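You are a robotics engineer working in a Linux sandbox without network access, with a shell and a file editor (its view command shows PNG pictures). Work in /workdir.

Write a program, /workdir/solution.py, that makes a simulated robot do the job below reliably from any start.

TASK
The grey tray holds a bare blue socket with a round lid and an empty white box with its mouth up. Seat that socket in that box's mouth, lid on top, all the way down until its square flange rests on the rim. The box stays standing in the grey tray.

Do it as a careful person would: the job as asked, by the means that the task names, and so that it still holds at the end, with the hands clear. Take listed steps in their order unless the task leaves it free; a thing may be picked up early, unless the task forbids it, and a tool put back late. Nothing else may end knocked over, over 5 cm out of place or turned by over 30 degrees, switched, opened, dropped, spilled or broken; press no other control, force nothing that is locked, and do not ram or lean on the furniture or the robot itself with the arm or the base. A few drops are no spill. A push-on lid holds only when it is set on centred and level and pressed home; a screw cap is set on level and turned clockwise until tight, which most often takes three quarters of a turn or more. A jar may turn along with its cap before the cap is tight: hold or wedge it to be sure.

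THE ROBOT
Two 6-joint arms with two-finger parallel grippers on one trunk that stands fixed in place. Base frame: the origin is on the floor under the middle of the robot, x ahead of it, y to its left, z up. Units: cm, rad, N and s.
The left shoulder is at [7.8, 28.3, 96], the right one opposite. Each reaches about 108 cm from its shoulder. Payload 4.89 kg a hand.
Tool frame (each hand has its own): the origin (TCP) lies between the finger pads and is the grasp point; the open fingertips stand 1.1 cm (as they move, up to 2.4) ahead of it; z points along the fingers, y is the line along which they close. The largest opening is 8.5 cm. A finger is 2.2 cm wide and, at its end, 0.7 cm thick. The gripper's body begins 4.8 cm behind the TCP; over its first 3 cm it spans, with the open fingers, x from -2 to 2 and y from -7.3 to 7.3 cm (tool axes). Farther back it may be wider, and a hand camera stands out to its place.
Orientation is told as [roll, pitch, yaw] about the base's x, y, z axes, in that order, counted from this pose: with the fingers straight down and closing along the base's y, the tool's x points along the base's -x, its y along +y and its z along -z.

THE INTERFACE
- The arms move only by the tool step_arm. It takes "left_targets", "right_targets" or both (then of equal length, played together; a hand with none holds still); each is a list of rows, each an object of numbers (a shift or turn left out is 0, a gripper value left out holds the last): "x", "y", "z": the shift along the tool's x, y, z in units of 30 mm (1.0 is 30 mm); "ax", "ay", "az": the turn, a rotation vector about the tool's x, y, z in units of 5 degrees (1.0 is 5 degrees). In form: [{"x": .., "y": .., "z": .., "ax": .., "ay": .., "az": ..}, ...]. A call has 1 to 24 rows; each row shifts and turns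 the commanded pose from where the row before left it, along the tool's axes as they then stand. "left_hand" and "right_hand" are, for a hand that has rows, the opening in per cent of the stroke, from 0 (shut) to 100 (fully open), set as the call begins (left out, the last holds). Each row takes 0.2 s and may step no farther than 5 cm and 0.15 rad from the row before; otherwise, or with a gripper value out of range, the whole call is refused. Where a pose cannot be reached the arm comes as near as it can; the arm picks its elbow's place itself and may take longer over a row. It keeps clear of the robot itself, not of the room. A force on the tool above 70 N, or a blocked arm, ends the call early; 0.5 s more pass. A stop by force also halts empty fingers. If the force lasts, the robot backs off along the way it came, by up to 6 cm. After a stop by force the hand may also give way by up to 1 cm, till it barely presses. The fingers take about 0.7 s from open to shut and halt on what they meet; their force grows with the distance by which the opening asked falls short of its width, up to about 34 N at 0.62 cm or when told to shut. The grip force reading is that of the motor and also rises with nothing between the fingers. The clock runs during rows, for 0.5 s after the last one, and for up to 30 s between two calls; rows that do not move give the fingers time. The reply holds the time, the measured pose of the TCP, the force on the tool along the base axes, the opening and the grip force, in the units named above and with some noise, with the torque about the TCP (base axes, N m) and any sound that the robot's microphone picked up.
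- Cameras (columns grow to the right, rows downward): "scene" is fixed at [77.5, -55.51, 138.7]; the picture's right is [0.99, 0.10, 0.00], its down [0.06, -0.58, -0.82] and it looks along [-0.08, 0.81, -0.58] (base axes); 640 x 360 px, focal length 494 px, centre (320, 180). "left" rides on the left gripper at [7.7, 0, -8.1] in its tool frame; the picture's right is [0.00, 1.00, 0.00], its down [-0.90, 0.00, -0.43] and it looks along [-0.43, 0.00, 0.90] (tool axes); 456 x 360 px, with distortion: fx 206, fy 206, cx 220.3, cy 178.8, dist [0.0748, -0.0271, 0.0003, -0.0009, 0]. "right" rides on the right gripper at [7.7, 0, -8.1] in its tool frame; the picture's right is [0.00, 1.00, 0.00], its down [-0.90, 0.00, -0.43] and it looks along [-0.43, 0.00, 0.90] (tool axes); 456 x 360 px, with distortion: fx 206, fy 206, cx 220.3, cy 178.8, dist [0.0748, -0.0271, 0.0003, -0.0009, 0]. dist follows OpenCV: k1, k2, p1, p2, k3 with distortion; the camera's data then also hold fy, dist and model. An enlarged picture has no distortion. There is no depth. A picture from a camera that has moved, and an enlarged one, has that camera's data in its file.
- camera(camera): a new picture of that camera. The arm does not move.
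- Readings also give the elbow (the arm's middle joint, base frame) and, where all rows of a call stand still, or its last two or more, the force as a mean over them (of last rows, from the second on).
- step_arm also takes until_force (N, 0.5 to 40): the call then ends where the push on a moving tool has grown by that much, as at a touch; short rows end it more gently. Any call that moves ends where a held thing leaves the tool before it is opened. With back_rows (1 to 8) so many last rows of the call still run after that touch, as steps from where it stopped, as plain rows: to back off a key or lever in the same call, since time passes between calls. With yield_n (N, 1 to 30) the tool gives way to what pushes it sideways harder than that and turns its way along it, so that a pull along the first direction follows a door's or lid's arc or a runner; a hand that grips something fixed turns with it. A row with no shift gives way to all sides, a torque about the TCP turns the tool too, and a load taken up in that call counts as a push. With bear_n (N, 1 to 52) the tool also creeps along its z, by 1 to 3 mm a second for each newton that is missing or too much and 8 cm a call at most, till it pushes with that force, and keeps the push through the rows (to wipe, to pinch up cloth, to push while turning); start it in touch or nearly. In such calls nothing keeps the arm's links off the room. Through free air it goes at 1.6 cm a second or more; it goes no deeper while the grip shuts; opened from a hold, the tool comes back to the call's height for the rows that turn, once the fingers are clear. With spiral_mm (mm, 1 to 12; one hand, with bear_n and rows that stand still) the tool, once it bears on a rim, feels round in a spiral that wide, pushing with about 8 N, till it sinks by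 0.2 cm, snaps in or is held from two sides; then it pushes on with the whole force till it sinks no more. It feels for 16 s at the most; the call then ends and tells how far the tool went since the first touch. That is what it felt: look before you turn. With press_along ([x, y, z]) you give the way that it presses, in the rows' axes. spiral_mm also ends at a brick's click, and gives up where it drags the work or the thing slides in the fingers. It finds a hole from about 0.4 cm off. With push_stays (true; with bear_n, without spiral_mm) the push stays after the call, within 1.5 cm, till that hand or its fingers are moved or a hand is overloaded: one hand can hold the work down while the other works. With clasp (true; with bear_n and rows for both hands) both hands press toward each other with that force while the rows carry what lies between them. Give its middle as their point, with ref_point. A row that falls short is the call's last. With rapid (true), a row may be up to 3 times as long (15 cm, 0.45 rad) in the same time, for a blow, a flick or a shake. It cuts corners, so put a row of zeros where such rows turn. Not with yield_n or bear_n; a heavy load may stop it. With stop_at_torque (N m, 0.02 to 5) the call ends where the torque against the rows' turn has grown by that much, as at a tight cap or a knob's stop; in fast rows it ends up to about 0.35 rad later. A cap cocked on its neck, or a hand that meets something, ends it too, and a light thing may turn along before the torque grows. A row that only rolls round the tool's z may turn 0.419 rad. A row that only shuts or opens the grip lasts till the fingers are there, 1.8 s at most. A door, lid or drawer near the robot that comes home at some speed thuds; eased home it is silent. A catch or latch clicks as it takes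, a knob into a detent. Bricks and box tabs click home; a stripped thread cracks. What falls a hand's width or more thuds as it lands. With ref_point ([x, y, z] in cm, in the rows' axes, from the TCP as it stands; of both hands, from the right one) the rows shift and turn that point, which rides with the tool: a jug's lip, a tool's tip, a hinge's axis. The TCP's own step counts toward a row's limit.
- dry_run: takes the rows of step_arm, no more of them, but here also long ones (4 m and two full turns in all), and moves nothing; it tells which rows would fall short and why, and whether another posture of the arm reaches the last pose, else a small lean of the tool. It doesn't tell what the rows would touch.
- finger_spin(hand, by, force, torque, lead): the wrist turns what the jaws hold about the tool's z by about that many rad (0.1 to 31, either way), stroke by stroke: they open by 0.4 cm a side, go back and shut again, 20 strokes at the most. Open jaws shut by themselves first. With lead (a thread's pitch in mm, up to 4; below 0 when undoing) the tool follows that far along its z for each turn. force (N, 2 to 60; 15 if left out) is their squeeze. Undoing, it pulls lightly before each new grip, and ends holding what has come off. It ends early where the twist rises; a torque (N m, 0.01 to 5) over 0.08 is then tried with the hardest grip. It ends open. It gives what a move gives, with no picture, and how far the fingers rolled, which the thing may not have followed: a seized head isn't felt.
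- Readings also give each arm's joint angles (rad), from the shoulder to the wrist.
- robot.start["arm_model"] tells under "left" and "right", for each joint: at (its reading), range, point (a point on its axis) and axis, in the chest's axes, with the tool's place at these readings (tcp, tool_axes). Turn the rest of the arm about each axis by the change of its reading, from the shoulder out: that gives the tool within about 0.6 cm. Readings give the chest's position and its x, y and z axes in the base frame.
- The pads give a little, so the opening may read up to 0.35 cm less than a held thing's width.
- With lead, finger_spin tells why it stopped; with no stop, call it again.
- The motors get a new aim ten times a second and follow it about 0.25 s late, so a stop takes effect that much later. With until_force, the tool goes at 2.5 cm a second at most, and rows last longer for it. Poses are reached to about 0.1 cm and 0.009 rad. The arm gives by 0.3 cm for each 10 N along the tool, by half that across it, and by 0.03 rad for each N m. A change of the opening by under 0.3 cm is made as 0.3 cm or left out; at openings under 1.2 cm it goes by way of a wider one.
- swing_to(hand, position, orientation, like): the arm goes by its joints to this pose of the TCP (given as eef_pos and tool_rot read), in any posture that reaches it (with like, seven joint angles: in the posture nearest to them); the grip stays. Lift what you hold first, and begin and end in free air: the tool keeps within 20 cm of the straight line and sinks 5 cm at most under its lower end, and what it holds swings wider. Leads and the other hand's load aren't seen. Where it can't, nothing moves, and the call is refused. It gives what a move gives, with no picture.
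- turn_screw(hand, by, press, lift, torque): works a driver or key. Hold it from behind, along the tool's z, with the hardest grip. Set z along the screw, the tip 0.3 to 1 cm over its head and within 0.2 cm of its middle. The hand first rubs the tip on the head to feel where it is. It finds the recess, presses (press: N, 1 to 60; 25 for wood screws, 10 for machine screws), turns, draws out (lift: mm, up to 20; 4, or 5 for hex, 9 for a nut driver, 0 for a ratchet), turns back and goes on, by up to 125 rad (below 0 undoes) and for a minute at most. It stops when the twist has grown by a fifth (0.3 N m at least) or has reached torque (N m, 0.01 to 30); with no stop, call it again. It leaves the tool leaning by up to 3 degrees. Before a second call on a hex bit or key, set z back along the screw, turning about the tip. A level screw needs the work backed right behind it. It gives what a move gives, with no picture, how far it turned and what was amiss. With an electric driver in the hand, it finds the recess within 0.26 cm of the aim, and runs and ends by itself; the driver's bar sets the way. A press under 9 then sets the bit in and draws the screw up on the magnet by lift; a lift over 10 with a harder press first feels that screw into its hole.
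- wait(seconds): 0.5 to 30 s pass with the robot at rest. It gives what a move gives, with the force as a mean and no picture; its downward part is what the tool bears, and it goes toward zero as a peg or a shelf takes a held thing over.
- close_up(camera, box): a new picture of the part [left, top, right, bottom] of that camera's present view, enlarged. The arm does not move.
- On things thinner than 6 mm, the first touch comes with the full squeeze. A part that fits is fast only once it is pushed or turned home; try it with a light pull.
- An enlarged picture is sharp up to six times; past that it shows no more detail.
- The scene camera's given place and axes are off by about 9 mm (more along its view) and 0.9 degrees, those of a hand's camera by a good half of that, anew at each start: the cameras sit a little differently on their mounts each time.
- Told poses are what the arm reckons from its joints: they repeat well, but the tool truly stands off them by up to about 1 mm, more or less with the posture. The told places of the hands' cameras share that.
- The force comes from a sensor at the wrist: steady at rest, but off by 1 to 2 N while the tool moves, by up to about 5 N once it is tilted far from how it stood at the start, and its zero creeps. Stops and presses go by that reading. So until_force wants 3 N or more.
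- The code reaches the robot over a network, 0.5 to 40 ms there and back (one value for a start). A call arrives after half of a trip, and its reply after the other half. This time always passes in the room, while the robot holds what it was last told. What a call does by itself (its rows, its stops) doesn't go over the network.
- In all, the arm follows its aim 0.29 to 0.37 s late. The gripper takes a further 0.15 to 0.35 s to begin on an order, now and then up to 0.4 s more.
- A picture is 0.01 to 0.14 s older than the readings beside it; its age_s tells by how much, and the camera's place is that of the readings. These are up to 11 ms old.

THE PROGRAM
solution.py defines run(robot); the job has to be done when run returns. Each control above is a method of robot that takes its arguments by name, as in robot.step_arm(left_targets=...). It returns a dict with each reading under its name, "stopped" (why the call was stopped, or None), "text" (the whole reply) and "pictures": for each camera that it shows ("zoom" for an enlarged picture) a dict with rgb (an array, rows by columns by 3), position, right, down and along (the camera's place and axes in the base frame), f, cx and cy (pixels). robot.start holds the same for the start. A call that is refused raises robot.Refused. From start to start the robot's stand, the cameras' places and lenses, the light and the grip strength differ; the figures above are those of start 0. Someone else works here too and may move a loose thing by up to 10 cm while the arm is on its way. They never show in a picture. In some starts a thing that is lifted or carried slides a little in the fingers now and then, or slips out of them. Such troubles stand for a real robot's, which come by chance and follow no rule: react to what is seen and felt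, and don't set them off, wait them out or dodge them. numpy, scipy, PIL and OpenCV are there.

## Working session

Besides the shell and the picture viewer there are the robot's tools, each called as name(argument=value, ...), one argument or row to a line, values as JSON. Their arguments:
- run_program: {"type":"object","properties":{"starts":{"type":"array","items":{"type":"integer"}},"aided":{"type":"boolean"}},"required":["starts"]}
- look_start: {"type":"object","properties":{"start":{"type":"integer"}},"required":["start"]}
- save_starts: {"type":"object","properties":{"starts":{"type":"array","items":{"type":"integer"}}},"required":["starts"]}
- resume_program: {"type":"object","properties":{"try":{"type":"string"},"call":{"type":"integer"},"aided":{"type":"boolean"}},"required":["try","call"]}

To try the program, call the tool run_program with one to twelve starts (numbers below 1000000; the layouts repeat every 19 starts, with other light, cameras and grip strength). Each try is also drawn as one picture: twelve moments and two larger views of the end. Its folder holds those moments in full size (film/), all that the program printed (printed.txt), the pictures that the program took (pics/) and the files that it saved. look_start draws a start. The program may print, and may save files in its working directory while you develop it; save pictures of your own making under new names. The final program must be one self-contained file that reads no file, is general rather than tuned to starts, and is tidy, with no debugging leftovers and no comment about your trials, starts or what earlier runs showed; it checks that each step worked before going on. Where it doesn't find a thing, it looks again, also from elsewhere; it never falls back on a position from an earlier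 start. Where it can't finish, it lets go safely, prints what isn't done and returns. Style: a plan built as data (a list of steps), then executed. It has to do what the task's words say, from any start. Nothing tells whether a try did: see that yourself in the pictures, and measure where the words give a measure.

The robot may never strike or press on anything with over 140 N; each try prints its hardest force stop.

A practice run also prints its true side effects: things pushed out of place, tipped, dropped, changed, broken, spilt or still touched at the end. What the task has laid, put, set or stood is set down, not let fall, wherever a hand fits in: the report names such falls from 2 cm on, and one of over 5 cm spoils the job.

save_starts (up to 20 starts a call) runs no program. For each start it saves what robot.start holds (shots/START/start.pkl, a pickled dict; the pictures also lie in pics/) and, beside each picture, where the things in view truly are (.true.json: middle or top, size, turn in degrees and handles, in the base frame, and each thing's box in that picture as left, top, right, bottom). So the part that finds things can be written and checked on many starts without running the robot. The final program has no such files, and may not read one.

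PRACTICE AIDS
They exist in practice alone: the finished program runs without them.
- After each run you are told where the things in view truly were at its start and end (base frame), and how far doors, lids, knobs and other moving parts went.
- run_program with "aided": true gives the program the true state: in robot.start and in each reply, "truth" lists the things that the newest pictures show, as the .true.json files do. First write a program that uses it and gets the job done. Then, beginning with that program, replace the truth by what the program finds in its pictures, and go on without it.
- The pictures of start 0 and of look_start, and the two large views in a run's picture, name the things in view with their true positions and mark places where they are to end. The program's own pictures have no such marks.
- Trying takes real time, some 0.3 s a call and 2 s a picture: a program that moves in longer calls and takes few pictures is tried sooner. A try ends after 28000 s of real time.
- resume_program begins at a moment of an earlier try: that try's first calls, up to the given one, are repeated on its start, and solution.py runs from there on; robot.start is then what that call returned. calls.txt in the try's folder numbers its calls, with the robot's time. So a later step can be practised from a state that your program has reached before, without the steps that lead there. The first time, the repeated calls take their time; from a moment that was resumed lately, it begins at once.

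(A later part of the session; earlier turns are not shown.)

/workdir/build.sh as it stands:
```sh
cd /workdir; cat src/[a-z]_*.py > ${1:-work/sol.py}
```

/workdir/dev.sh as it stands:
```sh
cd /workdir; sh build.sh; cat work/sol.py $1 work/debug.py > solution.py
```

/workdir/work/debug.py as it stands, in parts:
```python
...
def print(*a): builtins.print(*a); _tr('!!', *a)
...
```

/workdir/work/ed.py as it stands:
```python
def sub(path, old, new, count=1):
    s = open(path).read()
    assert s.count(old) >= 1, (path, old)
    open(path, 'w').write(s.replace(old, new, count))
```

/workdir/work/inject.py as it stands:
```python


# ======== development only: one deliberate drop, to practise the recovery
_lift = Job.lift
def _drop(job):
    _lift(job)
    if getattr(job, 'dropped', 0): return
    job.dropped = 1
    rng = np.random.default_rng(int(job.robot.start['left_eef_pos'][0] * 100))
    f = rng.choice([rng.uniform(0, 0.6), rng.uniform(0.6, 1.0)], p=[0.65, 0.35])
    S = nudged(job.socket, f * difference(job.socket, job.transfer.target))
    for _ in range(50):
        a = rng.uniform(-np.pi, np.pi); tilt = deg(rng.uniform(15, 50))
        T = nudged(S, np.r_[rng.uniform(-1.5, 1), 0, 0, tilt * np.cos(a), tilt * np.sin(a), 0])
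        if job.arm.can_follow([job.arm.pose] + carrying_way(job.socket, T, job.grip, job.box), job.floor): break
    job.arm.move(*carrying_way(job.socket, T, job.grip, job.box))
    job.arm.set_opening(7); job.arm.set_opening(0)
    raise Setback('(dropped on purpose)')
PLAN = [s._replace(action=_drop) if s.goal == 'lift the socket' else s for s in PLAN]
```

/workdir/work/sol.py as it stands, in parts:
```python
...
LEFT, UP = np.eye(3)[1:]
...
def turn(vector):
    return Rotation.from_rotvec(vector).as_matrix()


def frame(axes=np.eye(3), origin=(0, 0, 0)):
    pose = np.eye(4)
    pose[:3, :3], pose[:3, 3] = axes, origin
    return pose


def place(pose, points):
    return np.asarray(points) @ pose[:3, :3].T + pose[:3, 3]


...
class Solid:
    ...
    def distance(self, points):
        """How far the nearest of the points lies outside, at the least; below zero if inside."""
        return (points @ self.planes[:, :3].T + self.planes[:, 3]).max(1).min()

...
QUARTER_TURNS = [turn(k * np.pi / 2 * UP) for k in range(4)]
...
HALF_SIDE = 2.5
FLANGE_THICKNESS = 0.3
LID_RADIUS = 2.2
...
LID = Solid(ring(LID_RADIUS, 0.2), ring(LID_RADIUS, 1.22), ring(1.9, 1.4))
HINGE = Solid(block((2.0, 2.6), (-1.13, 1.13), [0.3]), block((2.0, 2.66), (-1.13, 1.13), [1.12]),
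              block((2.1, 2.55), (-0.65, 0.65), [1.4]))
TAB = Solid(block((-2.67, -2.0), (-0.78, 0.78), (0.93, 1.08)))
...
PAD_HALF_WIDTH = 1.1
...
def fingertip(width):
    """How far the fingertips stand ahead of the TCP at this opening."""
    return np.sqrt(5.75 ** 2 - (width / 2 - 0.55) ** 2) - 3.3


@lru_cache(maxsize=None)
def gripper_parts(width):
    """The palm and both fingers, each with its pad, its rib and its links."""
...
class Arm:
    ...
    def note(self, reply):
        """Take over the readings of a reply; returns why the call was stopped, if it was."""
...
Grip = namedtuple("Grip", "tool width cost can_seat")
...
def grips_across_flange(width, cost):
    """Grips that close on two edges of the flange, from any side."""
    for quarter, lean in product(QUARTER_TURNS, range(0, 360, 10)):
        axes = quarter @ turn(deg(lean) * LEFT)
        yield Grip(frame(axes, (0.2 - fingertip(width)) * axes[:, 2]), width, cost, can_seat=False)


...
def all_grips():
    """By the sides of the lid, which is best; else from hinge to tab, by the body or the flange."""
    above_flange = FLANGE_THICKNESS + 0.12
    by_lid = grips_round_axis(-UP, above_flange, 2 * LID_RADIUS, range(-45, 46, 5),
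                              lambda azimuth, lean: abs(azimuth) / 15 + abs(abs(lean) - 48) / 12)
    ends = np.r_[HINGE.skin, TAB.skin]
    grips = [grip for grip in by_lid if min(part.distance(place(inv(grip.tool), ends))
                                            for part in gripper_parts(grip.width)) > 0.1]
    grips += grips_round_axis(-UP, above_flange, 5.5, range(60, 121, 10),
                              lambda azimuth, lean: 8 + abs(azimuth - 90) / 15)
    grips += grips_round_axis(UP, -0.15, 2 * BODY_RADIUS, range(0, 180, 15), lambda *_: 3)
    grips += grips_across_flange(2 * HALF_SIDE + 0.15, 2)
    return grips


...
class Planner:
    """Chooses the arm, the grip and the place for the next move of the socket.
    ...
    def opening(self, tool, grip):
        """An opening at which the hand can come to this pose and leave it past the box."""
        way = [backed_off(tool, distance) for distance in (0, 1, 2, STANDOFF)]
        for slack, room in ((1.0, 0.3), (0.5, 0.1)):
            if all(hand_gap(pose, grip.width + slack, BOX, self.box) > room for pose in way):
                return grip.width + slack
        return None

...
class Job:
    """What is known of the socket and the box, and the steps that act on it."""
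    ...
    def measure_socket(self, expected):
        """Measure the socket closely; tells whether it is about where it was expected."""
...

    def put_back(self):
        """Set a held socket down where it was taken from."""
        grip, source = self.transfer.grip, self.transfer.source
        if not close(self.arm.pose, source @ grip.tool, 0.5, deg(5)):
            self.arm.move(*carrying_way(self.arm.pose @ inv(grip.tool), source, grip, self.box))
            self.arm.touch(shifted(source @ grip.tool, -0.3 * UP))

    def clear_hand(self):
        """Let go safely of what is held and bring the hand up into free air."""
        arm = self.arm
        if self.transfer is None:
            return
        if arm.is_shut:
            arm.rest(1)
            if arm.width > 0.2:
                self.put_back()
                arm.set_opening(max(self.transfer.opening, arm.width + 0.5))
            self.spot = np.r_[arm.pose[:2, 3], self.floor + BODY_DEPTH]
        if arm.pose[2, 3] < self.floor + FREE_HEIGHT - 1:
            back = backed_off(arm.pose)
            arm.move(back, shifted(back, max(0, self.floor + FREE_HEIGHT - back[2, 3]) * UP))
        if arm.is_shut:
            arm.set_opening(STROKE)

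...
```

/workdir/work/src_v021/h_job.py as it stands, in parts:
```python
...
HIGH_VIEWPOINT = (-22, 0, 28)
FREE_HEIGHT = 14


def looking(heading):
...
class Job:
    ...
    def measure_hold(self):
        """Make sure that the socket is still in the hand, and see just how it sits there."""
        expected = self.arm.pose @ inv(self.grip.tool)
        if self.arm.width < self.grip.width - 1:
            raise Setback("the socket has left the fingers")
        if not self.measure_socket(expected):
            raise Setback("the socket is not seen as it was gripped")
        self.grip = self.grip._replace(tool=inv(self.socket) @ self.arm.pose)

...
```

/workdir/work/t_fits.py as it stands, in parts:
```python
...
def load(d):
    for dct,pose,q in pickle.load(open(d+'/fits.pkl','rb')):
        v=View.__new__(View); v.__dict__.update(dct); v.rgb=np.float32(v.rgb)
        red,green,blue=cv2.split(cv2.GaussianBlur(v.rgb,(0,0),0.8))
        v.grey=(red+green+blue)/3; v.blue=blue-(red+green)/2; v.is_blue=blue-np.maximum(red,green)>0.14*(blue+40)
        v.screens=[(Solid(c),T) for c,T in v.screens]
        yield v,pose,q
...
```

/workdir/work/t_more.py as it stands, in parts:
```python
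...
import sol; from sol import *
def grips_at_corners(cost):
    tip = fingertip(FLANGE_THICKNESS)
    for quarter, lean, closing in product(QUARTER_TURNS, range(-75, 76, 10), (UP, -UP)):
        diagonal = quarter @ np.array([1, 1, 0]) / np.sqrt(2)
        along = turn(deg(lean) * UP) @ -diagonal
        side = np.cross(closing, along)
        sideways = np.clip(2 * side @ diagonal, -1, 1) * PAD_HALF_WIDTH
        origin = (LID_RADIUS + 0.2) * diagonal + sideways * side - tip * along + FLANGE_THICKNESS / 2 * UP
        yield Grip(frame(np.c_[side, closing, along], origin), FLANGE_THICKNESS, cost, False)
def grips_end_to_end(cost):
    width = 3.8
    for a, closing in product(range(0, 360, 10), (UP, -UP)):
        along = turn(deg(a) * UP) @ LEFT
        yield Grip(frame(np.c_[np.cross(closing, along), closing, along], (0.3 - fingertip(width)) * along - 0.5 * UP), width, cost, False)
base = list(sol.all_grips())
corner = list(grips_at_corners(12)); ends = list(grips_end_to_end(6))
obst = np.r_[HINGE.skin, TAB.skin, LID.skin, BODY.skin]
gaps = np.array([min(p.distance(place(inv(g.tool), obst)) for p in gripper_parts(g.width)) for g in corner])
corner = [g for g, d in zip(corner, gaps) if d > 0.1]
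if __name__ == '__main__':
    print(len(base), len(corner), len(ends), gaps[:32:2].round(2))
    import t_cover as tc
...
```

```bash
cd /workdir && python - <<'EOF'
import sys; sys.path.insert(0,'work')
from ed import sub
g='src/g_grips.py'
sub(g,'''@lru_cache(maxsize=None)
def all_grips():''','''def grips_at_corners(cost):
    """Grips that pinch a corner of the flange by its faces."""
    for quarter, lean, closing in product(QUARTER_TURNS, range(-65, 66, 10), (UP, -UP)):
        diagonal = quarter @ turn(deg(45) * UP) @ LEFT
        along = turn(deg(lean) * UP) @ -diagonal
        side = np.cross(closing, along)
        origin = ((LID_RADIUS + 0.2) * diagonal + FLANGE_THICKNESS / 2 * UP
                  + np.clip(2 * side @ diagonal, -1, 1) * PAD_HALF_WIDTH * side
                  - fingertip(FLANGE_THICKNESS) * along)
        tool = frame(np.c_[side, closing, along], origin)
        yield Grip(tool, FLANGE_THICKNESS, cost, can_seat=False)


def spares(grip, *solids):
    """Whether the fingers keep off these parts of the socket."""
    points = place(inv(grip.tool), np.concatenate([solid.skin for solid in solids]))
    return min(part.distance(points) for part in gripper_parts(grip.width)) > 0.1


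@lru_cache(maxsize=None)
def all_grips():''')
sub(g,'''    ends = np.r_[HINGE.skin, TAB.skin]
    grips = [grip for grip in by_lid if min(part.distance(place(inv(grip.tool), ends))
                                            for part in gripper_parts(grip.width)) > 0.1]
''','''    grips = [grip for grip in by_lid if spares(grip, HINGE, TAB)]
''')
sub(g,'''    grips += grips_across_flange(2 * HALF_SIDE + 0.15, 2)
''','''    grips += grips_across_flange(2 * HALF_SIDE + 0.15, 2)
    grips += [grip for grip in grips_at_corners(25) if spares(grip, HINGE, TAB, LID)]
''')
h='src/h_job.py'
sub(h,'''    def put_back(self):''','''    def holds_socket(self):
        """Whether the shut fingers hold it; the flange is too thin to tell from their opening."""
        if self.grip.width > FLANGE_THICKNESS:
            return self.arm.width > 0.2
        return self.measure_socket(self.arm.pose @ inv(self.grip.tool))

    def put_back(self):''')
sub(h,'''            if arm.width > 0.2:
                self.put_back()''','''            if self.holds_socket():
                self.put_back()''')
EOF
cat > work/inject_corner.py <<'EOF'

# ======== development only: prefer the corner pinch for the first two recoveries
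_choose = Job.choose_transfer
_all = all_grips
def _force(job):
    global all_grips
    n = getattr(job, 'forced', 0)
    if getattr(job, 'dropped', 0) and job.socket[2, 2] < 0.8 and n < 1:
        job.forced = n + 1
        init = Planner.__init__
        def only_corners(self, *a):
            init(self, *a); self.taking_costs = np.where(self.widths < 1, self.taking_costs, np.inf)
        Planner.__init__ = only_corners
        try: _choose(job)
        finally: Planner.__init__ = init
    else:
        _choose(job)
PLAN = [s._replace(action=_force) if s.goal == 'choose a grip' else s for s in PLAN]
EOF
sh dev.sh && python - <<'EOF'
import sys; sys.path.insert(0,'/workdir/work')
from sol import *
g=all_grips(); print(len(g), sum(x.width<1 for x in g))
EOF
cat work/sumr.py
```

```text
1500 96
import sys,glob,re
for d in sorted(sum([glob.glob('runs/%s*'%(p if '_' in p else p+'_start')) for p in sys.argv[1:]],[]),key=lambda s:(s[:8],int(s.split('start')[1]))):
    t=open(d+'/trace.txt').read()
    low=[float(x) for x in re.findall(r'best (\d\.\d\d)',t) if float(x)<0.88]
    tr=re.findall(r'== choose a grip.*?S (\[.*?\] yaw \S+ tilt \S+).*?\n   transfer (\w+ \S+ \S+ cost \S+) to (\[.*?\] yaw \S+ tilt \S+)',t)
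    print(d[5:],'low',low)
    for x in tr[1:]: print('     %s | %s -> %s'%x)
```

run_program(
  starts=[1604],
)

```text
start 1604: the program ran to its end; ended at 45 s after 34 calls; force stops 0; side effects: none; picture: runs/022_start1604/film.png
truly, at the start (base frame, cm): lidded socket middle [98.1, -6.6, 80.1], turned -90.0 degrees; socket box mouth top [98.0, 5.4, 80.1], turned -90.0 degrees
truly, at the end (base frame, cm): lidded socket middle [98.1, 5.3, 81.9], turned -90.0 degrees; socket box mouth top [98.0, 5.4, 80.1], turned -90.0 degrees
truly, parts that move: socket lid turns from 0 (shut) to 115 (open) degrees: -0 at the start, -0 to -0 on the way, -0 at the end; gasket carton right flap turns from -90 (shut) to 0 (open) degrees: 0 at the start, 0 to 0 on the way, 0 at the end; gasket carton front flap turns from -90 (shut) to 8 (open) degrees: 8 at the start, 8 to 8 on the way, 8 at the end; socket lid turns from 0 (shut) to 115 (open) degrees: -0 at the start, -0 to -0 on the way, -0 at the end; socket lid turns from 0 (shut) to 115 (open) degrees: -0 at the start, -0 to -0 on the way, -0 at the end; socket lid turns from 0 (shut) to 115 (open) degrees: -0 at the start, -0 to -0 on the way, -0 at the end; socket lid turns from 0 (shut) to 115 (open) degrees: -0 at the start, -0 to -0 on the way, -0 at the end; socket lid turns from 0 (shut) to 115 (open) degrees: -0 at the start, -0 to -0 on the way, -0 at the end
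The socket is seated in the box.
```

save_starts(
  starts=[1604],
)

```text
shots/1604: start.pkl, pics/000_scene.true.json, pics/000_right.true.json, pics/000_left.true.json
```

```bash
cd /workdir && cat > work/resume.py <<'EOF'

# ======== development only: begin in the middle of an earlier try
import pickle
_Job_init = Job.__init__
def _resumed(job, robot):
    now = robot.start
    robot.start = pickle.load(open('/workdir/shots/1604/start.pkl', 'rb'))
    _Job_init(job, robot)
    for arm in job.arms: arm.note(now)
    job.arm = job.arms[0]
    job.box = frame(origin=(98.0, 5.4, 82.5)); job.spot = np.array([98.1, -6.6, 80.7]); job.socket = frame(origin=job.spot)
EOF
echo 'Job.__init__ = _resumed' >> work/resume.py; sh dev.sh work/resume.py
```

```text
(no output)
```

resume_program(
  try="021_start1604",
  call=22,
)

```text
start 1604: the program ran to its end; ended at 146 s after 77 calls; force stops 0; side effects: none; picture: runs/024_start1604/film.png
truly, at the start (base frame, cm): lidded socket middle [98.1, -6.6, 80.1], turned -90.0 degrees; socket box mouth top [98.0, 5.4, 80.1], turned -90.0 degrees
truly, at the end (base frame, cm): lidded socket middle [98.0, 5.4, 81.9], turned 0.0 degrees; socket box mouth top [98.0, 5.4, 80.1], turned -89.0 degrees
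truly, parts that move: socket lid turns from 0 (shut) to 115 (open) degrees: -0 at the start, -0 to -0 on the way, -0 at the end; gasket carton right flap turns from -90 (shut) to 0 (open) degrees: 0 at the start, 0 to 0 on the way, 0 at the end; socket lid turns from 0 (shut) to 115 (open) degrees: -0 at the start, -0 to -0 on the way, -0 at the end; socket lid turns from 0 (shut) to 115 (open) degrees: -0 at the start, -0 to -0 on the way, -0 at the end; socket lid turns from 0 (shut) to 115 (open) degrees: -0 at the start, -0 to -0 on the way, -0 at the end; socket lid turns from 0 (shut) to 115 (open) degrees: -0 at the start, -0 to -0 on the way, -0 at the end; socket lid turns from 0 (shut) to 115 (open) degrees: -0 at the start, -0 to -0 on the way, -0 at the end; gasket carton front flap turns from -90 (shut) to 8 (open) degrees: 8 at the start, 8 to 8 on the way, 8 at the end
check the seat: the socket is not seated yet
The socket is seated in the box.
```

```bash
cd /workdir && grep -v -E "outline|   fit|swing_to|wait" runs/024_start1604/trace.txt | cut -c1-210 | head -75
```

```text
   3 close_up {'camera': 'right', 'box': [47, 87, 393, 360]} 
   4 camera {'camera': 'right'} 
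   5 close_up {'camera': 'right', 'box': [97, 121, 211, 212]} 
   8 camera {'camera': 'right'} 
   9 close_up {'camera': 'right', 'box': [123, 113, 214, 185]} 
   12 camera {'camera': 'right'} 
   13 close_up {'camera': 'right', 'box': [145, 112, 216, 168]} 
   16 camera {'camera': 'right'} 
   17 close_up {'camera': 'right', 'box': [52, 133, 136, 200]} 
      best 0.91
== find the socket (10.3s) S [100.95   0.97  80.29] yaw -0.4 tilt 66.8 B [98.   5.4 82.5] yaw 0.0 tilt 0.0
   18 close_up {'camera': 'right', 'box': [26, 159, 94, 213]} 
== find the box (0.4s) S [100.95   0.97  80.29] yaw -0.4 tilt 66.8 B [98.03  5.47 82.52] yaw 0.6 tilt 0.0
   21 camera {'camera': 'right'} 
== choose a grip (2.1s) S [100.95   0.97  80.29] yaw -0.4 tilt 66.8 B [98.03  5.47 82.52] yaw 0.6 tilt 0.0
   transfer right 0.3 1.3 cost 25.0 to [ 84.74 -22.03  80.69] yaw 45.0 tilt 67.0 [array([ 7.09, -2.63, 86.37]), array([  8.79,  -2.67, 105.63])] z [ 0.86  0.19 -0.48] [-0.11  0.59 -0.8 ]
   24 step_arm right 4 {'right_hand': 15.294117647058824} t 58.2 [94.46, -0.87, 92.32] w 1.29 F [-0.9, 0.8, 1.5] 
   25 step_arm right 6 {} t 60.1 [94.48, -0.88, 85.21] w 1.29 F [-0.6, 1.0, 1.4] 
   26 close_up {'camera': 'right', 'box': [167, 143, 282, 233]} 
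      best 0.89
== approach the socket (0.1s) S [100.67   0.84  80.57] yaw -0.2 tilt 66.0 B [98.03  5.47 82.52] yaw 0.6 tilt 0.0
   27 step_arm right 3 {} t 61.5 [94.17, -1.11, 85.39] w 1.29 F [-0.3, 0.8, 1.5] 
   28 step_arm right 9 {'until_force': 8} t 64.0 [97.17, -0.34, 83.75] w 1.29 F [-0.9, 0.8, 1.6] 
== reach round the socket (0.0s) S [100.67   0.84  80.57] yaw -0.2 tilt 66.0 B [98.03  5.47 82.52] yaw 0.6 tilt 0.0
   29 step_arm right 4 {'right_hand': 0.0} t 66.1 [97.17, -0.35, 83.75] w 0.37 F [-0.6, 0.5, 1.8] 
== grip the socket (0.0s) S [100.67   0.84  80.57] yaw -0.2 tilt 66.0 B [98.03  5.47 82.52] yaw 0.6 tilt 0.0
   30 close_up {'camera': 'right', 'box': [156, 156, 296, 266]} 
      best 0.84
      slide 0.14 cm 1.0 deg
   31 step_arm right 6 {} t 68.9 [97.16, -0.36, 88.48] w 0.37 F [-0.7, 0.4, 0.8] 
   32 close_up {'camera': 'right', 'box': [157, 156, 297, 267]} 
      best 0.86
      slide 0.13 cm 0.5 deg
== lift the socket (1.7s) S [100.69   0.86  85.29] yaw -0.6 tilt 66.1 B [98.03  5.47 82.52] yaw 0.6 tilt 0.0
== check the box (0.0s) S [100.69   0.86  85.29] yaw -0.6 tilt 66.1 B [98.03  5.47 82.52] yaw 0.6 tilt 0.0
   33 step_arm right 18 {} t 74.0 [86.23, -25.33, 88.84] w 0.37 F [1.2, -0.6, -0.9] 
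   34 close_up {'camera': 'right', 'box': [157, 156, 296, 266]} 
      best 0.89
      slide 0.11 cm 2.6 deg
== carry the socket (0.1s) S [ 84.75 -22.02  85.4 ] yaw 37.7 tilt 66.4 B [98.03  5.47 82.52] yaw 0.6 tilt 0.0
   35 step_arm right 18 {'until_force': 4} t 78.6 [86.39, -25.33, 83.7] w 0.37 F [0.6, -1.0, -0.8] 
   36 step_arm right 2 {'until_force': 4} t 79.6 [86.5, -25.42, 83.66] w 0.37 F [-0.2, -0.3, 0.6] 
   37 step_arm right 3 {'until_force': 4} t 80.8 [86.48, -25.43, 83.61] w 0.37 F [0.5, -0.5, -0.3] stopped in row 3 (right hand): the force on the tool changed by as much as was asked; the commanded pose now li
   38 close_up {'camera': 'right', 'box': [157, 155, 296, 264]} 
      best 0.82
      slide 0.09 cm 0.7 deg
== lower the socket (0.7s) S [ 84.86 -22.07  80.37] yaw 44.9 tilt 66.5 B [98.03  5.47 82.52] yaw 0.6 tilt 0.0
   39 step_arm right 4 {'right_hand': 15.294117647058824} t 83.1 [86.48, -25.43, 83.61] w 1.29 F [0.6, -0.5, -0.8] 
   40 step_arm right 8 {} t 85.4 [87.02, -27.55, 92.34] w 1.29 F [0.8, -0.8, -1.4] 
== let go (0.0s) S [ 84.86 -22.07  80.37] yaw 44.9 tilt 66.5 B [98.03  5.47 82.52] yaw 0.6 tilt 0.0
   43 step_arm right 4 {'right_hand': 100.0} t 91.5 [75.47, -18.65, 92.38] w 8.53 F [-1.0, 1.4, 1.4] 
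   44 camera {'camera': 'right'} 
   45 close_up {'camera': 'right', 'box': [163, 120, 278, 211]} 
      best 0.96
== check the seat (1.3s) S [ 85.01 -22.12  80.19] yaw 45.4 tilt 66.6 B [98.03  5.47 82.52] yaw 0.6 tilt 0.0
!! check the seat: the socket is not seated yet
   48 camera {'camera': 'right'} 
   49 close_up {'camera': 'right', 'box': [189, 131, 256, 184]} 
== find the box (0.4s) S [ 85.01 -22.12  80.19] yaw 45.4 tilt 66.6 B [97.98  5.43 82.53] yaw 0.5 tilt 0.0
== choose a grip (0.1s) S [ 85.01 -22.12  80.19] yaw 45.4 tilt 66.6 B [97.98  5.43 82.53] yaw 0.5 tilt 0.0
   transfer right 4.4 5.4 cost 1.7 to [97.98  5.43 82.53] yaw 90.5 tilt 0.0 [array([  7.32,   2.67, 105.75]), array([ 0.48,  2.23, 93.58])] z [ 0.01 -0.29 -0.96] [ 0.21  0.8  -0.56]
   52 step_arm right 4 {'right_hand': 63.529411764705884} t 105.9 [86.19, -19.59, 92.34] w 5.44 F [-1.1, 0.9, -0.2] 
   53 step_arm right 6 {} t 107.8 [86.13, -19.56, 85.52] w 5.44 F [-1.5, 0.4, 0.5] 
   54 close_up {'camera': 'right', 'box': [159, 155, 289, 258]} 
      best 0.95
== approach the socket (0.1s) S [ 84.9  -22.19  80.33] yaw 44.5 tilt 66.1 B [97.98  5.43 82.53] yaw 0.5 tilt 0.0
   55 step_arm right 3 {} t 109.1 [85.95, -19.59, 85.68] w 5.44 F [-1.2, 0.1, 0.3] 
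   56 step_arm right 10 {'until_force': 8} t 111.8 [86.15, -20.68, 82.33] w 5.44 F [-1.2, 0.6, 0.5] 
== reach round the socket (0.0s) S [ 84.9  -22.19  80.33] yaw 44.5 tilt 66.1 B [97.98  5.43 82.53] yaw 0.5 tilt 0.0
   57 step_arm right 4 {'right_hand': 0.0} t 114.5 [86.14, -20.66, 82.36] w 4.39 F [-1.2, 0.4, -0.1] 
== grip the socket (0.0s) S [ 84.9  -22.19  80.33] yaw 44.5 tilt 66.1 B [97.98  5.43 82.53] yaw 0.5 tilt 0.0
   58 close_up {'camera': 'right', 'box': [144, 175, 305, 302]} 
      best 0.92
      slide 0.04 cm 1.5 deg
   59 step_arm right 6 {} t 116.5 [86.13, -20.66, 87.34] w 4.39 F [-1.6, 0.4, -1.0] 
```

View /workdir/runs/024_start1604/film.png

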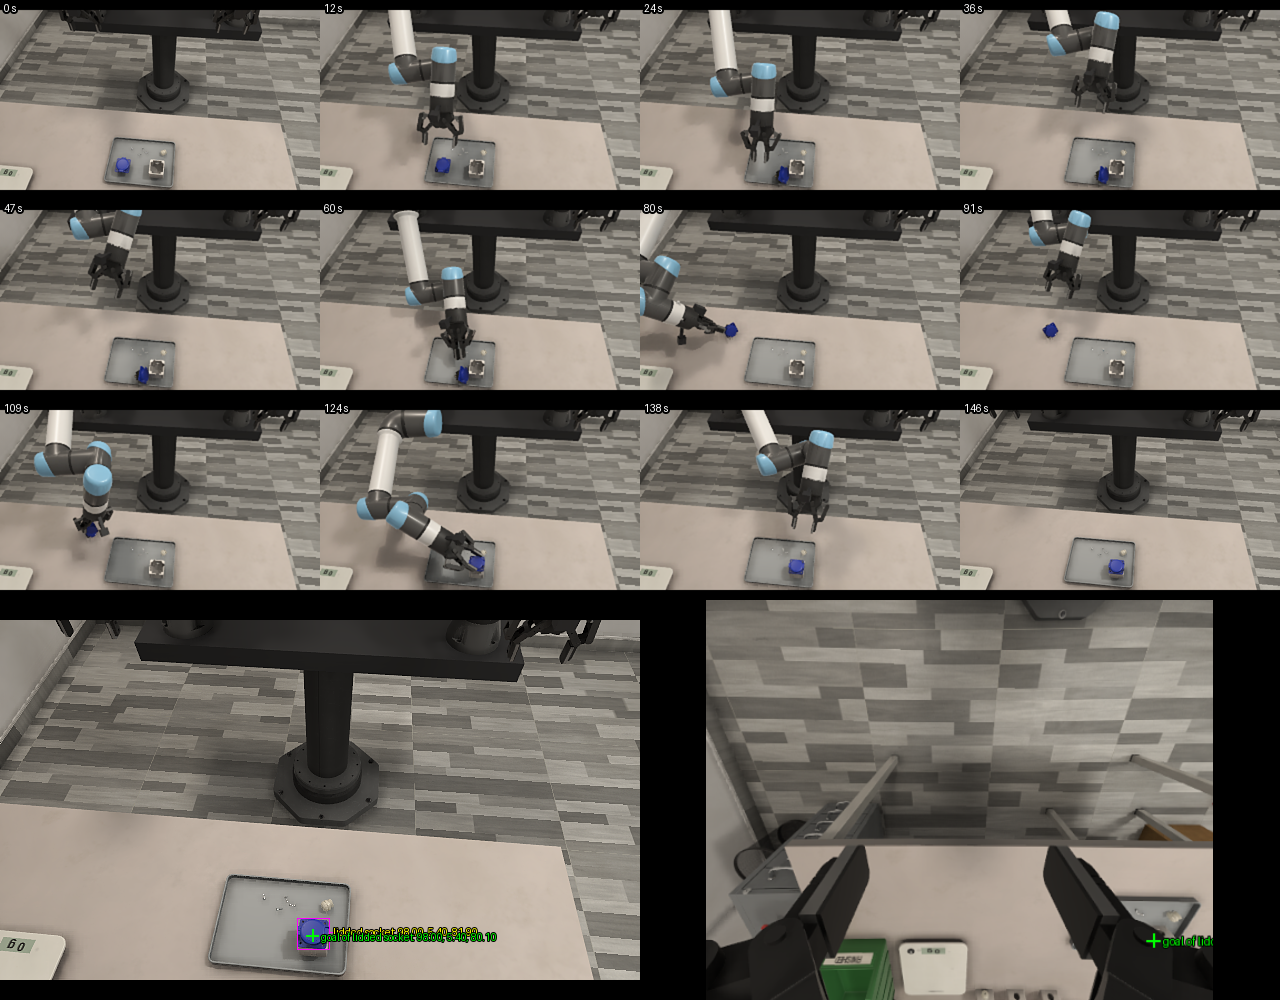

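```bash
cd /workdir && cat runs/01[5-8]_start*/trace.txt | grep -E " wait " | grep -oE " w [0-9.-]+" | awk '$2<1{print $2}' | sort -n | uniq -c
```

```text
     42 0.0
```

```bash
cd /workdir && python - <<'EOF'
import sys; sys.path.insert(0,'work')
from ed import sub
h='src/h_job.py'
sub(h,'''    def holds_socket(self):
        """Whether the shut fingers hold it; the flange is too thin to tell from their opening."""
        if self.grip.width > FLANGE_THICKNESS:
            return self.arm.width > 0.2
        return self.measure_socket(self.arm.pose @ inv(self.grip.tool))

''','')
sub(h,'if self.holds_socket():','if arm.width > EMPTY_OPENING:')
sub(h,'if self.arm.width < self.grip.width - 1:','if self.arm.width < max(self.grip.width - 1, EMPTY_OPENING):')
sub(h,'FREE_HEIGHT = 14\n','FREE_HEIGHT = 14\nEMPTY_OPENING = 0.15\n')
EOF
sh dev.sh "work/inject.py work/inject_corner.py"; (timeout 500 python work/t_cover.py edge 120 1 > work/c_edge.txt & timeout 500 python work/t_cover.py edge 60 2 -far > work/c_far.txt & wait); grep -h -E "FAIL|LOOP|fail" work/c_edge.txt | cut -c1-150; grep -h -E "FAIL|LOOP|fail" work/c_far.txt | cut -c1-150
```

```text
(98, 5.4) [-4.4 -5.5] axis 121 hinge up 0.9 yaw 121 gap 1.0 ['FAIL'] 2.2s
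(93, 10.4) [-5.2 -3.2] axis -62 hinge up -0.9 yaw -62 gap 0.3 ['FAIL'] 1.9s
edge fail 2 of 120 [ 0 73 47]
(98, 5.4) [ 7.9 -3.2] axis -160 hinge up 0.9 yaw -160 gap 3.3 ['FAIL'] 1.4s
(98, 0.4) [ 9.8 -0.7] axis -28 hinge up -0.9 yaw -28 gap 4.5 ['FAIL'] 0.9s
(98, 0.4) [7.6 3.1] axis -34 hinge up 0.9 yaw -34 gap 2.5 ['FAIL'] 0.9s
(98, 5.4) [ 9.4 -2.1] axis -22 hinge up 0.9 yaw -22 gap 4.0 ['FAIL'] 0.8s
(98, 0.4) [ 8.5 -2.9] axis 1 hinge up -0.0 yaw 1 gap 3.2 ['FAIL'] 0.8s
(98, 0.4) [9.6 1.5] axis -73 hinge up 0.9 yaw -73 gap 4.4 ['FAIL'] 0.9s
(98, 5.4) [ 5.5 -2. ] axis 41 hinge up 0.0 yaw 41 gap 0.3 ['FAIL'] 0.9s
(98, 5.4) [ 9.4 -0.9] axis -142 hinge up 0.9 yaw -142 gap 4.5 ['FAIL'] 0.8s
(98, 0.4) [9.8 4.8] axis 115 hinge up 0.9 yaw 115 gap 5.2 ['FAIL'] 0.8s
(98, 5.4) [ 6.3 -3.1] axis -93 hinge up 0.0 yaw -93 gap 1.4 ['FAIL'] 0.8s
(98, 5.4) [5.6 0. ] axis 82 hinge up 0.9 yaw 82 gap 0.5 ['FAIL'] 0.8s
edge fail 11 of 60 [ 0 28 32]
```

run_program(
  starts=[300,301,302,303,304,305,306,307],
)

```text
start 300: the program ran to its end; ended at 114 s after 82 calls; force stops 0; side effects: none; picture: runs/025_start300/film.png
truly, at the start (base frame, cm): lidded socket middle [98.1, -6.6, 80.1], turned -90.0 degrees; socket box mouth top [98.0, 5.4, 80.1], turned -90.0 degrees; cable gland middle [91.1, 7.2, 79.2], turned 125.0 degrees
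truly, at the end (base frame, cm): lidded socket middle [98.1, 5.4, 81.9], turned -90.0 degrees; socket box mouth top [98.0, 5.4, 80.1], turned -90.0 degrees
truly, parts that move: socket lid turns from 0 (shut) to 115 (open) degrees: -0 at the start, -0 to -0 on the way, -0 at the end; gasket carton front flap turns from -90 (shut) to 8 (open) degrees: 8 at the start, 8 to 8 on the way, 8 at the end; gasket carton right flap turns from -90 (shut) to 0 (open) degrees: 0 at the start, 0 to 0 on the way, 0 at the end; socket lid turns from 0 (shut) to 115 (open) degrees: -0 at the start, -0 to -0 on the way, -0 at the end; socket lid turns from 0 (shut) to 115 (open) degrees: -0 at the start, -0 to -0 on the way, -0 at the end; socket lid turns from 0 (shut) to 115 (open) degrees: -0 at the start, -0 to -0 on the way, -0 at the end; socket lid turns from 0 (shut) to 115 (open) degrees: -0 at the start, -0 to -0 on the way, -0 at the end; socket lid turns from 0 (shut) to 115 (open) degrees: -0 at the start, -0 to -0 on the way, -0 at the end
lift the socket: (dropped on purpose)
lift the socket: the right hand's move ended early (stopped in row 5 (right hand): the held thing left the tool; the commanded pose is now the measured one)
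The socket is seated in the box.

start 301: the program ran to its end; ended at 153 s after 103 calls; force stops 0; side effects: none; picture: runs/025_start301/film.png
truly, at the start (base frame, cm): lidded socket middle [98.1, -6.6, 80.1], turned -90.0 degrees; socket box mouth top [98.0, 5.4, 80.1], turned -90.0 degrees
truly, at the end (base frame, cm): lidded socket middle [98.0, 5.6, 81.9], turned 0.0 degrees; socket box mouth top [98.0, 5.5, 80.1], turned -90.0 degrees
truly, parts that move: socket lid turns from 0 (shut) to 115 (open) degrees: -0 at the start, -0 to -0 on the way, -0 at the end; gasket carton front flap turns from -90 (shut) to 8 (open) degrees: 8 at the start, 8 to 8 on the way, 8 at the end; gasket carton right flap turns from -90 (shut) to 0 (open) degrees: 0 at the start, 0 to 0 on the way, 0 at the end; socket lid turns from 0 (shut) to 115 (open) degrees: -0 at the start, -0 to -0 on the way, -0 at the end; socket lid turns from 0 (shut) to 115 (open) degrees: -0 at the start, -0 to -0 on the way, -0 at the end; socket lid turns from 0 (shut) to 115 (open) degrees: -0 at the start, -0 to -0 on the way, -0 at the end; socket lid turns from 0 (shut) to 115 (open) degrees: -0 at the start, -0 to -0 on the way, -0 at the end; socket lid turns from 0 (shut) to 115 (open) degrees: -0 at the start, -0 to -0 on the way, -0 at the end
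lift the socket: (dropped on purpose)
check the seat: the socket is not seated yet
The socket is seated in the box.

start 302: the program ran to its end; ended at 162 s after 108 calls; force stops 0; side effects: none; picture: runs/025_start302/film.png
truly, at the start (base frame, cm): lidded socket middle [98.1, -6.6, 80.1], turned -90.0 degrees; socket box mouth top [98.0, 5.4, 80.1], turned -90.0 degrees; socket lid middle [97.9, -6.6, 81.8], turned to -0.0 degrees (shut 0.0, open 115.0)
truly, at the end (base frame, cm): lidded socket middle [98.0, 5.3, 81.9], turned 180.0 degrees; socket box mouth top [98.0, 5.4, 80.1], turned -90.0 degrees
truly, parts that move: socket lid turns from 0 (shut) to 115 (open) degrees: -0 at the start, -0 to -0 on the way, -0 at the end; gasket carton front flap turns from -90 (shut) to 8 (open) degrees: 8 at the start, 8 to 8 on the way, 8 at the end; gasket carton right flap turns from -90 (shut) to 0 (open) degrees: 0 at the start, 0 to 0 on the way, 0 at the end; socket lid turns from 0 (shut) to 115 (open) degrees: -0 at the start, -0 to -0 on the way, -0 at the end; socket lid turns from 0 (shut) to 115 (open) degrees: -0 at the start, -0 to -0 on the way, -0 at the end; socket lid turns from 0 (shut) to 115 (open) degrees: -0 at the start, -0 to -0 on the way, -0 at the end; socket lid turns from 0 (shut) to 115 (open) degrees: -0 at the start, -0 to -0 on the way, -0 at the end; socket lid turns from 0 (shut) to 115 (open) degrees: -0 at the start, -0 to -0 on the way, -0 at the end
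lift the socket: (dropped on purpose)
choose a grip: neither hand can take the socket as it lies
approach the socket: the socket is no longer where it was
carry the socket: the right hand's move ended early (stopped in row 23 (right hand): the held thing left the tool; the commanded pose is now the measured one)
The socket is seated in the box.

start 303: the program ran to its end; ended at 191 s after 133 calls; force stops 0; side effects: none; picture: runs/025_start303/film.png
truly, at the start (base frame, cm): lidded socket middle [98.1, -6.6, 80.1], turned -90.0 degrees; socket box mouth top [98.0, 5.4, 80.1], turned -90.0 degrees
truly, at the end (base frame, cm): lidded socket middle [98.0, 5.3, 81.9], turned -90.0 degrees; socket box mouth top [98.0, 5.4, 80.1], turned -90.0 degrees
truly, parts that move: socket lid turns from 0 (shut) to 115 (open) degrees: -0 at the start, -0 to -0 on the way, -0 at the end; gasket carton front flap turns from -90 (shut) to 8 (open) degrees: 8 at the start, 8 to 8 on the way, 8 at the end; gasket carton right flap turns from -90 (shut) to 0 (open) degrees: 0 at the start, 0 to 0 on the way, 0 at the end; socket lid turns from 0 (shut) to 115 (open) degrees: -0 at the start, -0 to -0 on the way, -0 at the end; socket lid turns from 0 (shut) to 115 (open) degrees: -0 at the start, -0 to -0 on the way, -0 at the end; socket lid turns from 0 (shut) to 115 (open) degrees: -0 at the start, -0 to -0 on the way, -0 at the end; socket lid turns from 0 (shut) to 115 (open) degrees: -0 at the start, -0 to -0 on the way, -0 at the end; socket lid turns from 0 (shut) to 115 (open) degrees: -0 at the start, -0 to -0 on the way, -0 at the end
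lift the socket: the right hand's move ended early (stopped in row 7 (right hand): the held thing left the tool; the commanded pose is now the measured one)
check the seat: the socket is not seated yet
approach the socket: the socket is no longer where it was
reach round the socket: the socket does not lie as it first seemed to
check the box: the right hand's move ended early (stopped in row 12 (right hand): the held thing left the tool; the commanded pose is now the measured one)
The socket is seated in the box.

start 304: the program ran to its end; ended at 134 s after 98 calls; force stops 0; side effects: none; picture: runs/025_start304/film.png
truly, at the start (base frame, cm): lidded socket middle [93.1, -1.6, 80.1], turned -90.0 degrees; socket box mouth top [93.0, 10.4, 80.1], turned -90.0 degrees
truly, at the end (base frame, cm): lidded socket middle [93.0, 10.3, 81.9], turned -180.0 degrees; socket box mouth top [93.0, 10.4, 80.1], turned -90.0 degrees
truly, parts that move: socket lid turns from 0 (shut) to 115 (open) degrees: -0 at the start, -0 to -0 on the way, -0 at the end; gasket carton front flap turns from -90 (shut) to 8 (open) degrees: 8 at the start, 8 to 8 on the way, 8 at the end; gasket carton right flap turns from -90 (shut) to 0 (open) degrees: 0 at the start, 0 to 0 on the way, 0 at the end; socket lid turns from 0 (shut) to 115 (open) degrees: -0 at the start, -0 to -0 on the way, -0 at the end; socket lid turns from 0 (shut) to 115 (open) degrees: -0 at the start, -0 to -0 on the way, -0 at the end; socket lid turns from 0 (shut) to 115 (open) degrees: -0 at the start, -0 to -0 on the way, -0 at the end; socket lid turns from 0 (shut) to 115 (open) degrees: -0 at the start, -0 to -0 on the way, -0 at the end; socket lid turns from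 0 (shut) to 115 (open) degrees: -0 at the start, -0 to -0 on the way, -0 at the end
approach the socket: the socket is no longer where it was
lift the socket: the socket is not seen as it was gripped
lift the socket: (dropped on purpose)
choose a grip: neither hand can take the socket as it lies
The socket is seated in the box.

start 305: the program ran to its end; ended at 168 s after 112 calls; force stops 0; side effects: none; picture: runs/025_start305/film.png
truly, at the start (base frame, cm): lidded socket middle [98.1, -11.6, 80.1], turned -90.0 degrees; socket box mouth top [98.0, 0.4, 80.1], turned -90.0 degrees
truly, at the end (base frame, cm): lidded socket middle [98.0, 0.6, 81.9], turned 0.0 degrees; socket box mouth top [98.0, 0.5, 80.1], turned -90.0 degrees
truly, parts that move: socket lid turns from 0 (shut) to 115 (open) degrees: -0 at the start, -0 to -0 on the way, -0 at the end; gasket carton front flap turns from -90 (shut) to 8 (open) degrees: 8 at the start, 8 to 8 on the way, 8 at the end; gasket carton right flap turns from -90 (shut) to 0 (open) degrees: 0 at the start, 0 to 0 on the way, 0 at the end; socket lid turns from 0 (shut) to 115 (open) degrees: -0 at the start, -0 to -0 on the way, -0 at the end; socket lid turns from 0 (shut) to 115 (open) degrees: -0 at the start, -0 to -0 on the way, -0 at the end; socket lid turns from 0 (shut) to 115 (open) degrees: -0 at the start, -0 to -0 on the way, -0 at the end; gasket carton back flap turns from -90 (shut) to 0 (open) degrees: -1.6 at the start, -1.6 to -1.6 on the way, -1.6 at the end; socket lid turns from 0 (shut) to 115 (open) degrees: -0 at the start, -0 to -0 on the way, -0 at the end
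approach the socket: the socket is no longer where it was
lift the socket: (dropped on purpose)
reach round the socket: the socket does not lie as it first seemed to
check the seat: the socket is not seated yet
The socket is seated in the box.

start 306: the program ran to its end; ended at 141 s after 101 calls; force stops 0; side effects: none; picture: runs/025_start306/film.png
truly, at the start (base frame, cm): lidded socket middle [98.1, -6.6, 80.1], turned -90.0 degrees; socket box mouth top [98.0, 5.4, 80.1], turned -90.0 degrees; cable gland middle [91.1, 7.2, 79.2], turned 125.0 degrees
truly, at the end (base frame, cm): lidded socket middle [97.9, 5.4, 81.9], turned 90.0 degrees; socket box mouth top [98.0, 5.4, 80.1], turned -90.0 degrees
truly, parts that move: socket lid turns from 0 (shut) to 115 (open) degrees: -0 at the start, -0 to -0 on the way, -0 at the end; gasket carton front flap turns from -90 (shut) to 8 (open) degrees: 8 at the start, 8 to 8 on the way, 8 at the end; gasket carton right flap turns from -90 (shut) to 0 (open) degrees: 0 at the start, 0 to 0 on the way, 0 at the end; socket lid turns from 0 (shut) to 115 (open) degrees: -0 at the start, -0 to -0 on the way, -0 at the end; socket lid turns from 0 (shut) to 115 (open) degrees: -0 at the start, -0 to -0 on the way, -0 at the end; socket lid turns from 0 (shut) to 115 (open) degrees: -0 at the start, -0 to -0 on the way, -0 at the end; socket lid turns from 0 (shut) to 115 (open) degrees: -0 at the start, -0 to -0 on the way, -0 at the end; socket lid turns from 0 (shut) to 115 (open) degrees: -0 at the start, -0 to -0 on the way, -0 at the end
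lift the socket: (dropped on purpose)
choose a grip: neither hand can take the socket as it lies
check the seat: the socket is not seated yet
The socket is seated in the box.

start 307: the program ran to its end; ended at 71 s after 59 calls; force stops 0; side effects: none; picture: runs/025_start307/film.png
truly, at the start (base frame, cm): lidded socket middle [93.1, -1.6, 80.1], turned -90.0 degrees; socket box mouth top [93.0, 10.4, 80.1], turned -90.0 degrees; cable gland middle [86.1, 12.2, 79.2], turned 125.0 degrees; socket lid middle [92.9, -1.6, 81.8], turned to -0.0 degrees (shut 0.0, open 115.0); socket box middle [93.0, 10.4, 80.4], turned -90.0 degrees; cross-head screwdriver middle [102.0, 28.4, 79.2], turned -96.0 degrees; grey parts tray middle [90.0, 4.4, 78.7], turned -90.0 degrees
truly, at the end (base frame, cm): lidded socket middle [93.1, 10.4, 81.9], turned -90.0 degrees; socket box mouth top [93.0, 10.5, 80.1], turned -90.0 degrees
truly, parts that move: socket lid turns from 0 (shut) to 115 (open) degrees: -0 at the start, -0 to -0 on the way, -0 at the end; gasket carton right flap turns from -90 (shut) to 0 (open) degrees: 0 at the start, 0 to 0 on the way, 0 at the end; gasket carton front flap turns from -90 (shut) to 8 (open) degrees: 8 at the start, 8 to 8 on the way, 8 at the end; socket lid turns from 0 (shut) to 115 (open) degrees: -0 at the start, -0 to -0 on the way, -0 at the end; socket lid turns from 0 (shut) to 115 (open) degrees: -0 at the start, -0 to -0 on the way, -0 at the end; socket lid turns from 0 (shut) to 115 (open) degrees: -0 at the start, -0 to -0 on the way, -0 at the end; socket lid turns from 0 (shut) to 115 (open) degrees: -0 at the start, -0 to -0 on the way, -0 at the end; socket lid turns from 0 (shut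) to 115 (open) degrees: -0 at the start, -0 to -0 on the way, -0 at the end
lift the socket: (dropped on purpose)
The socket is seated in the box.
```

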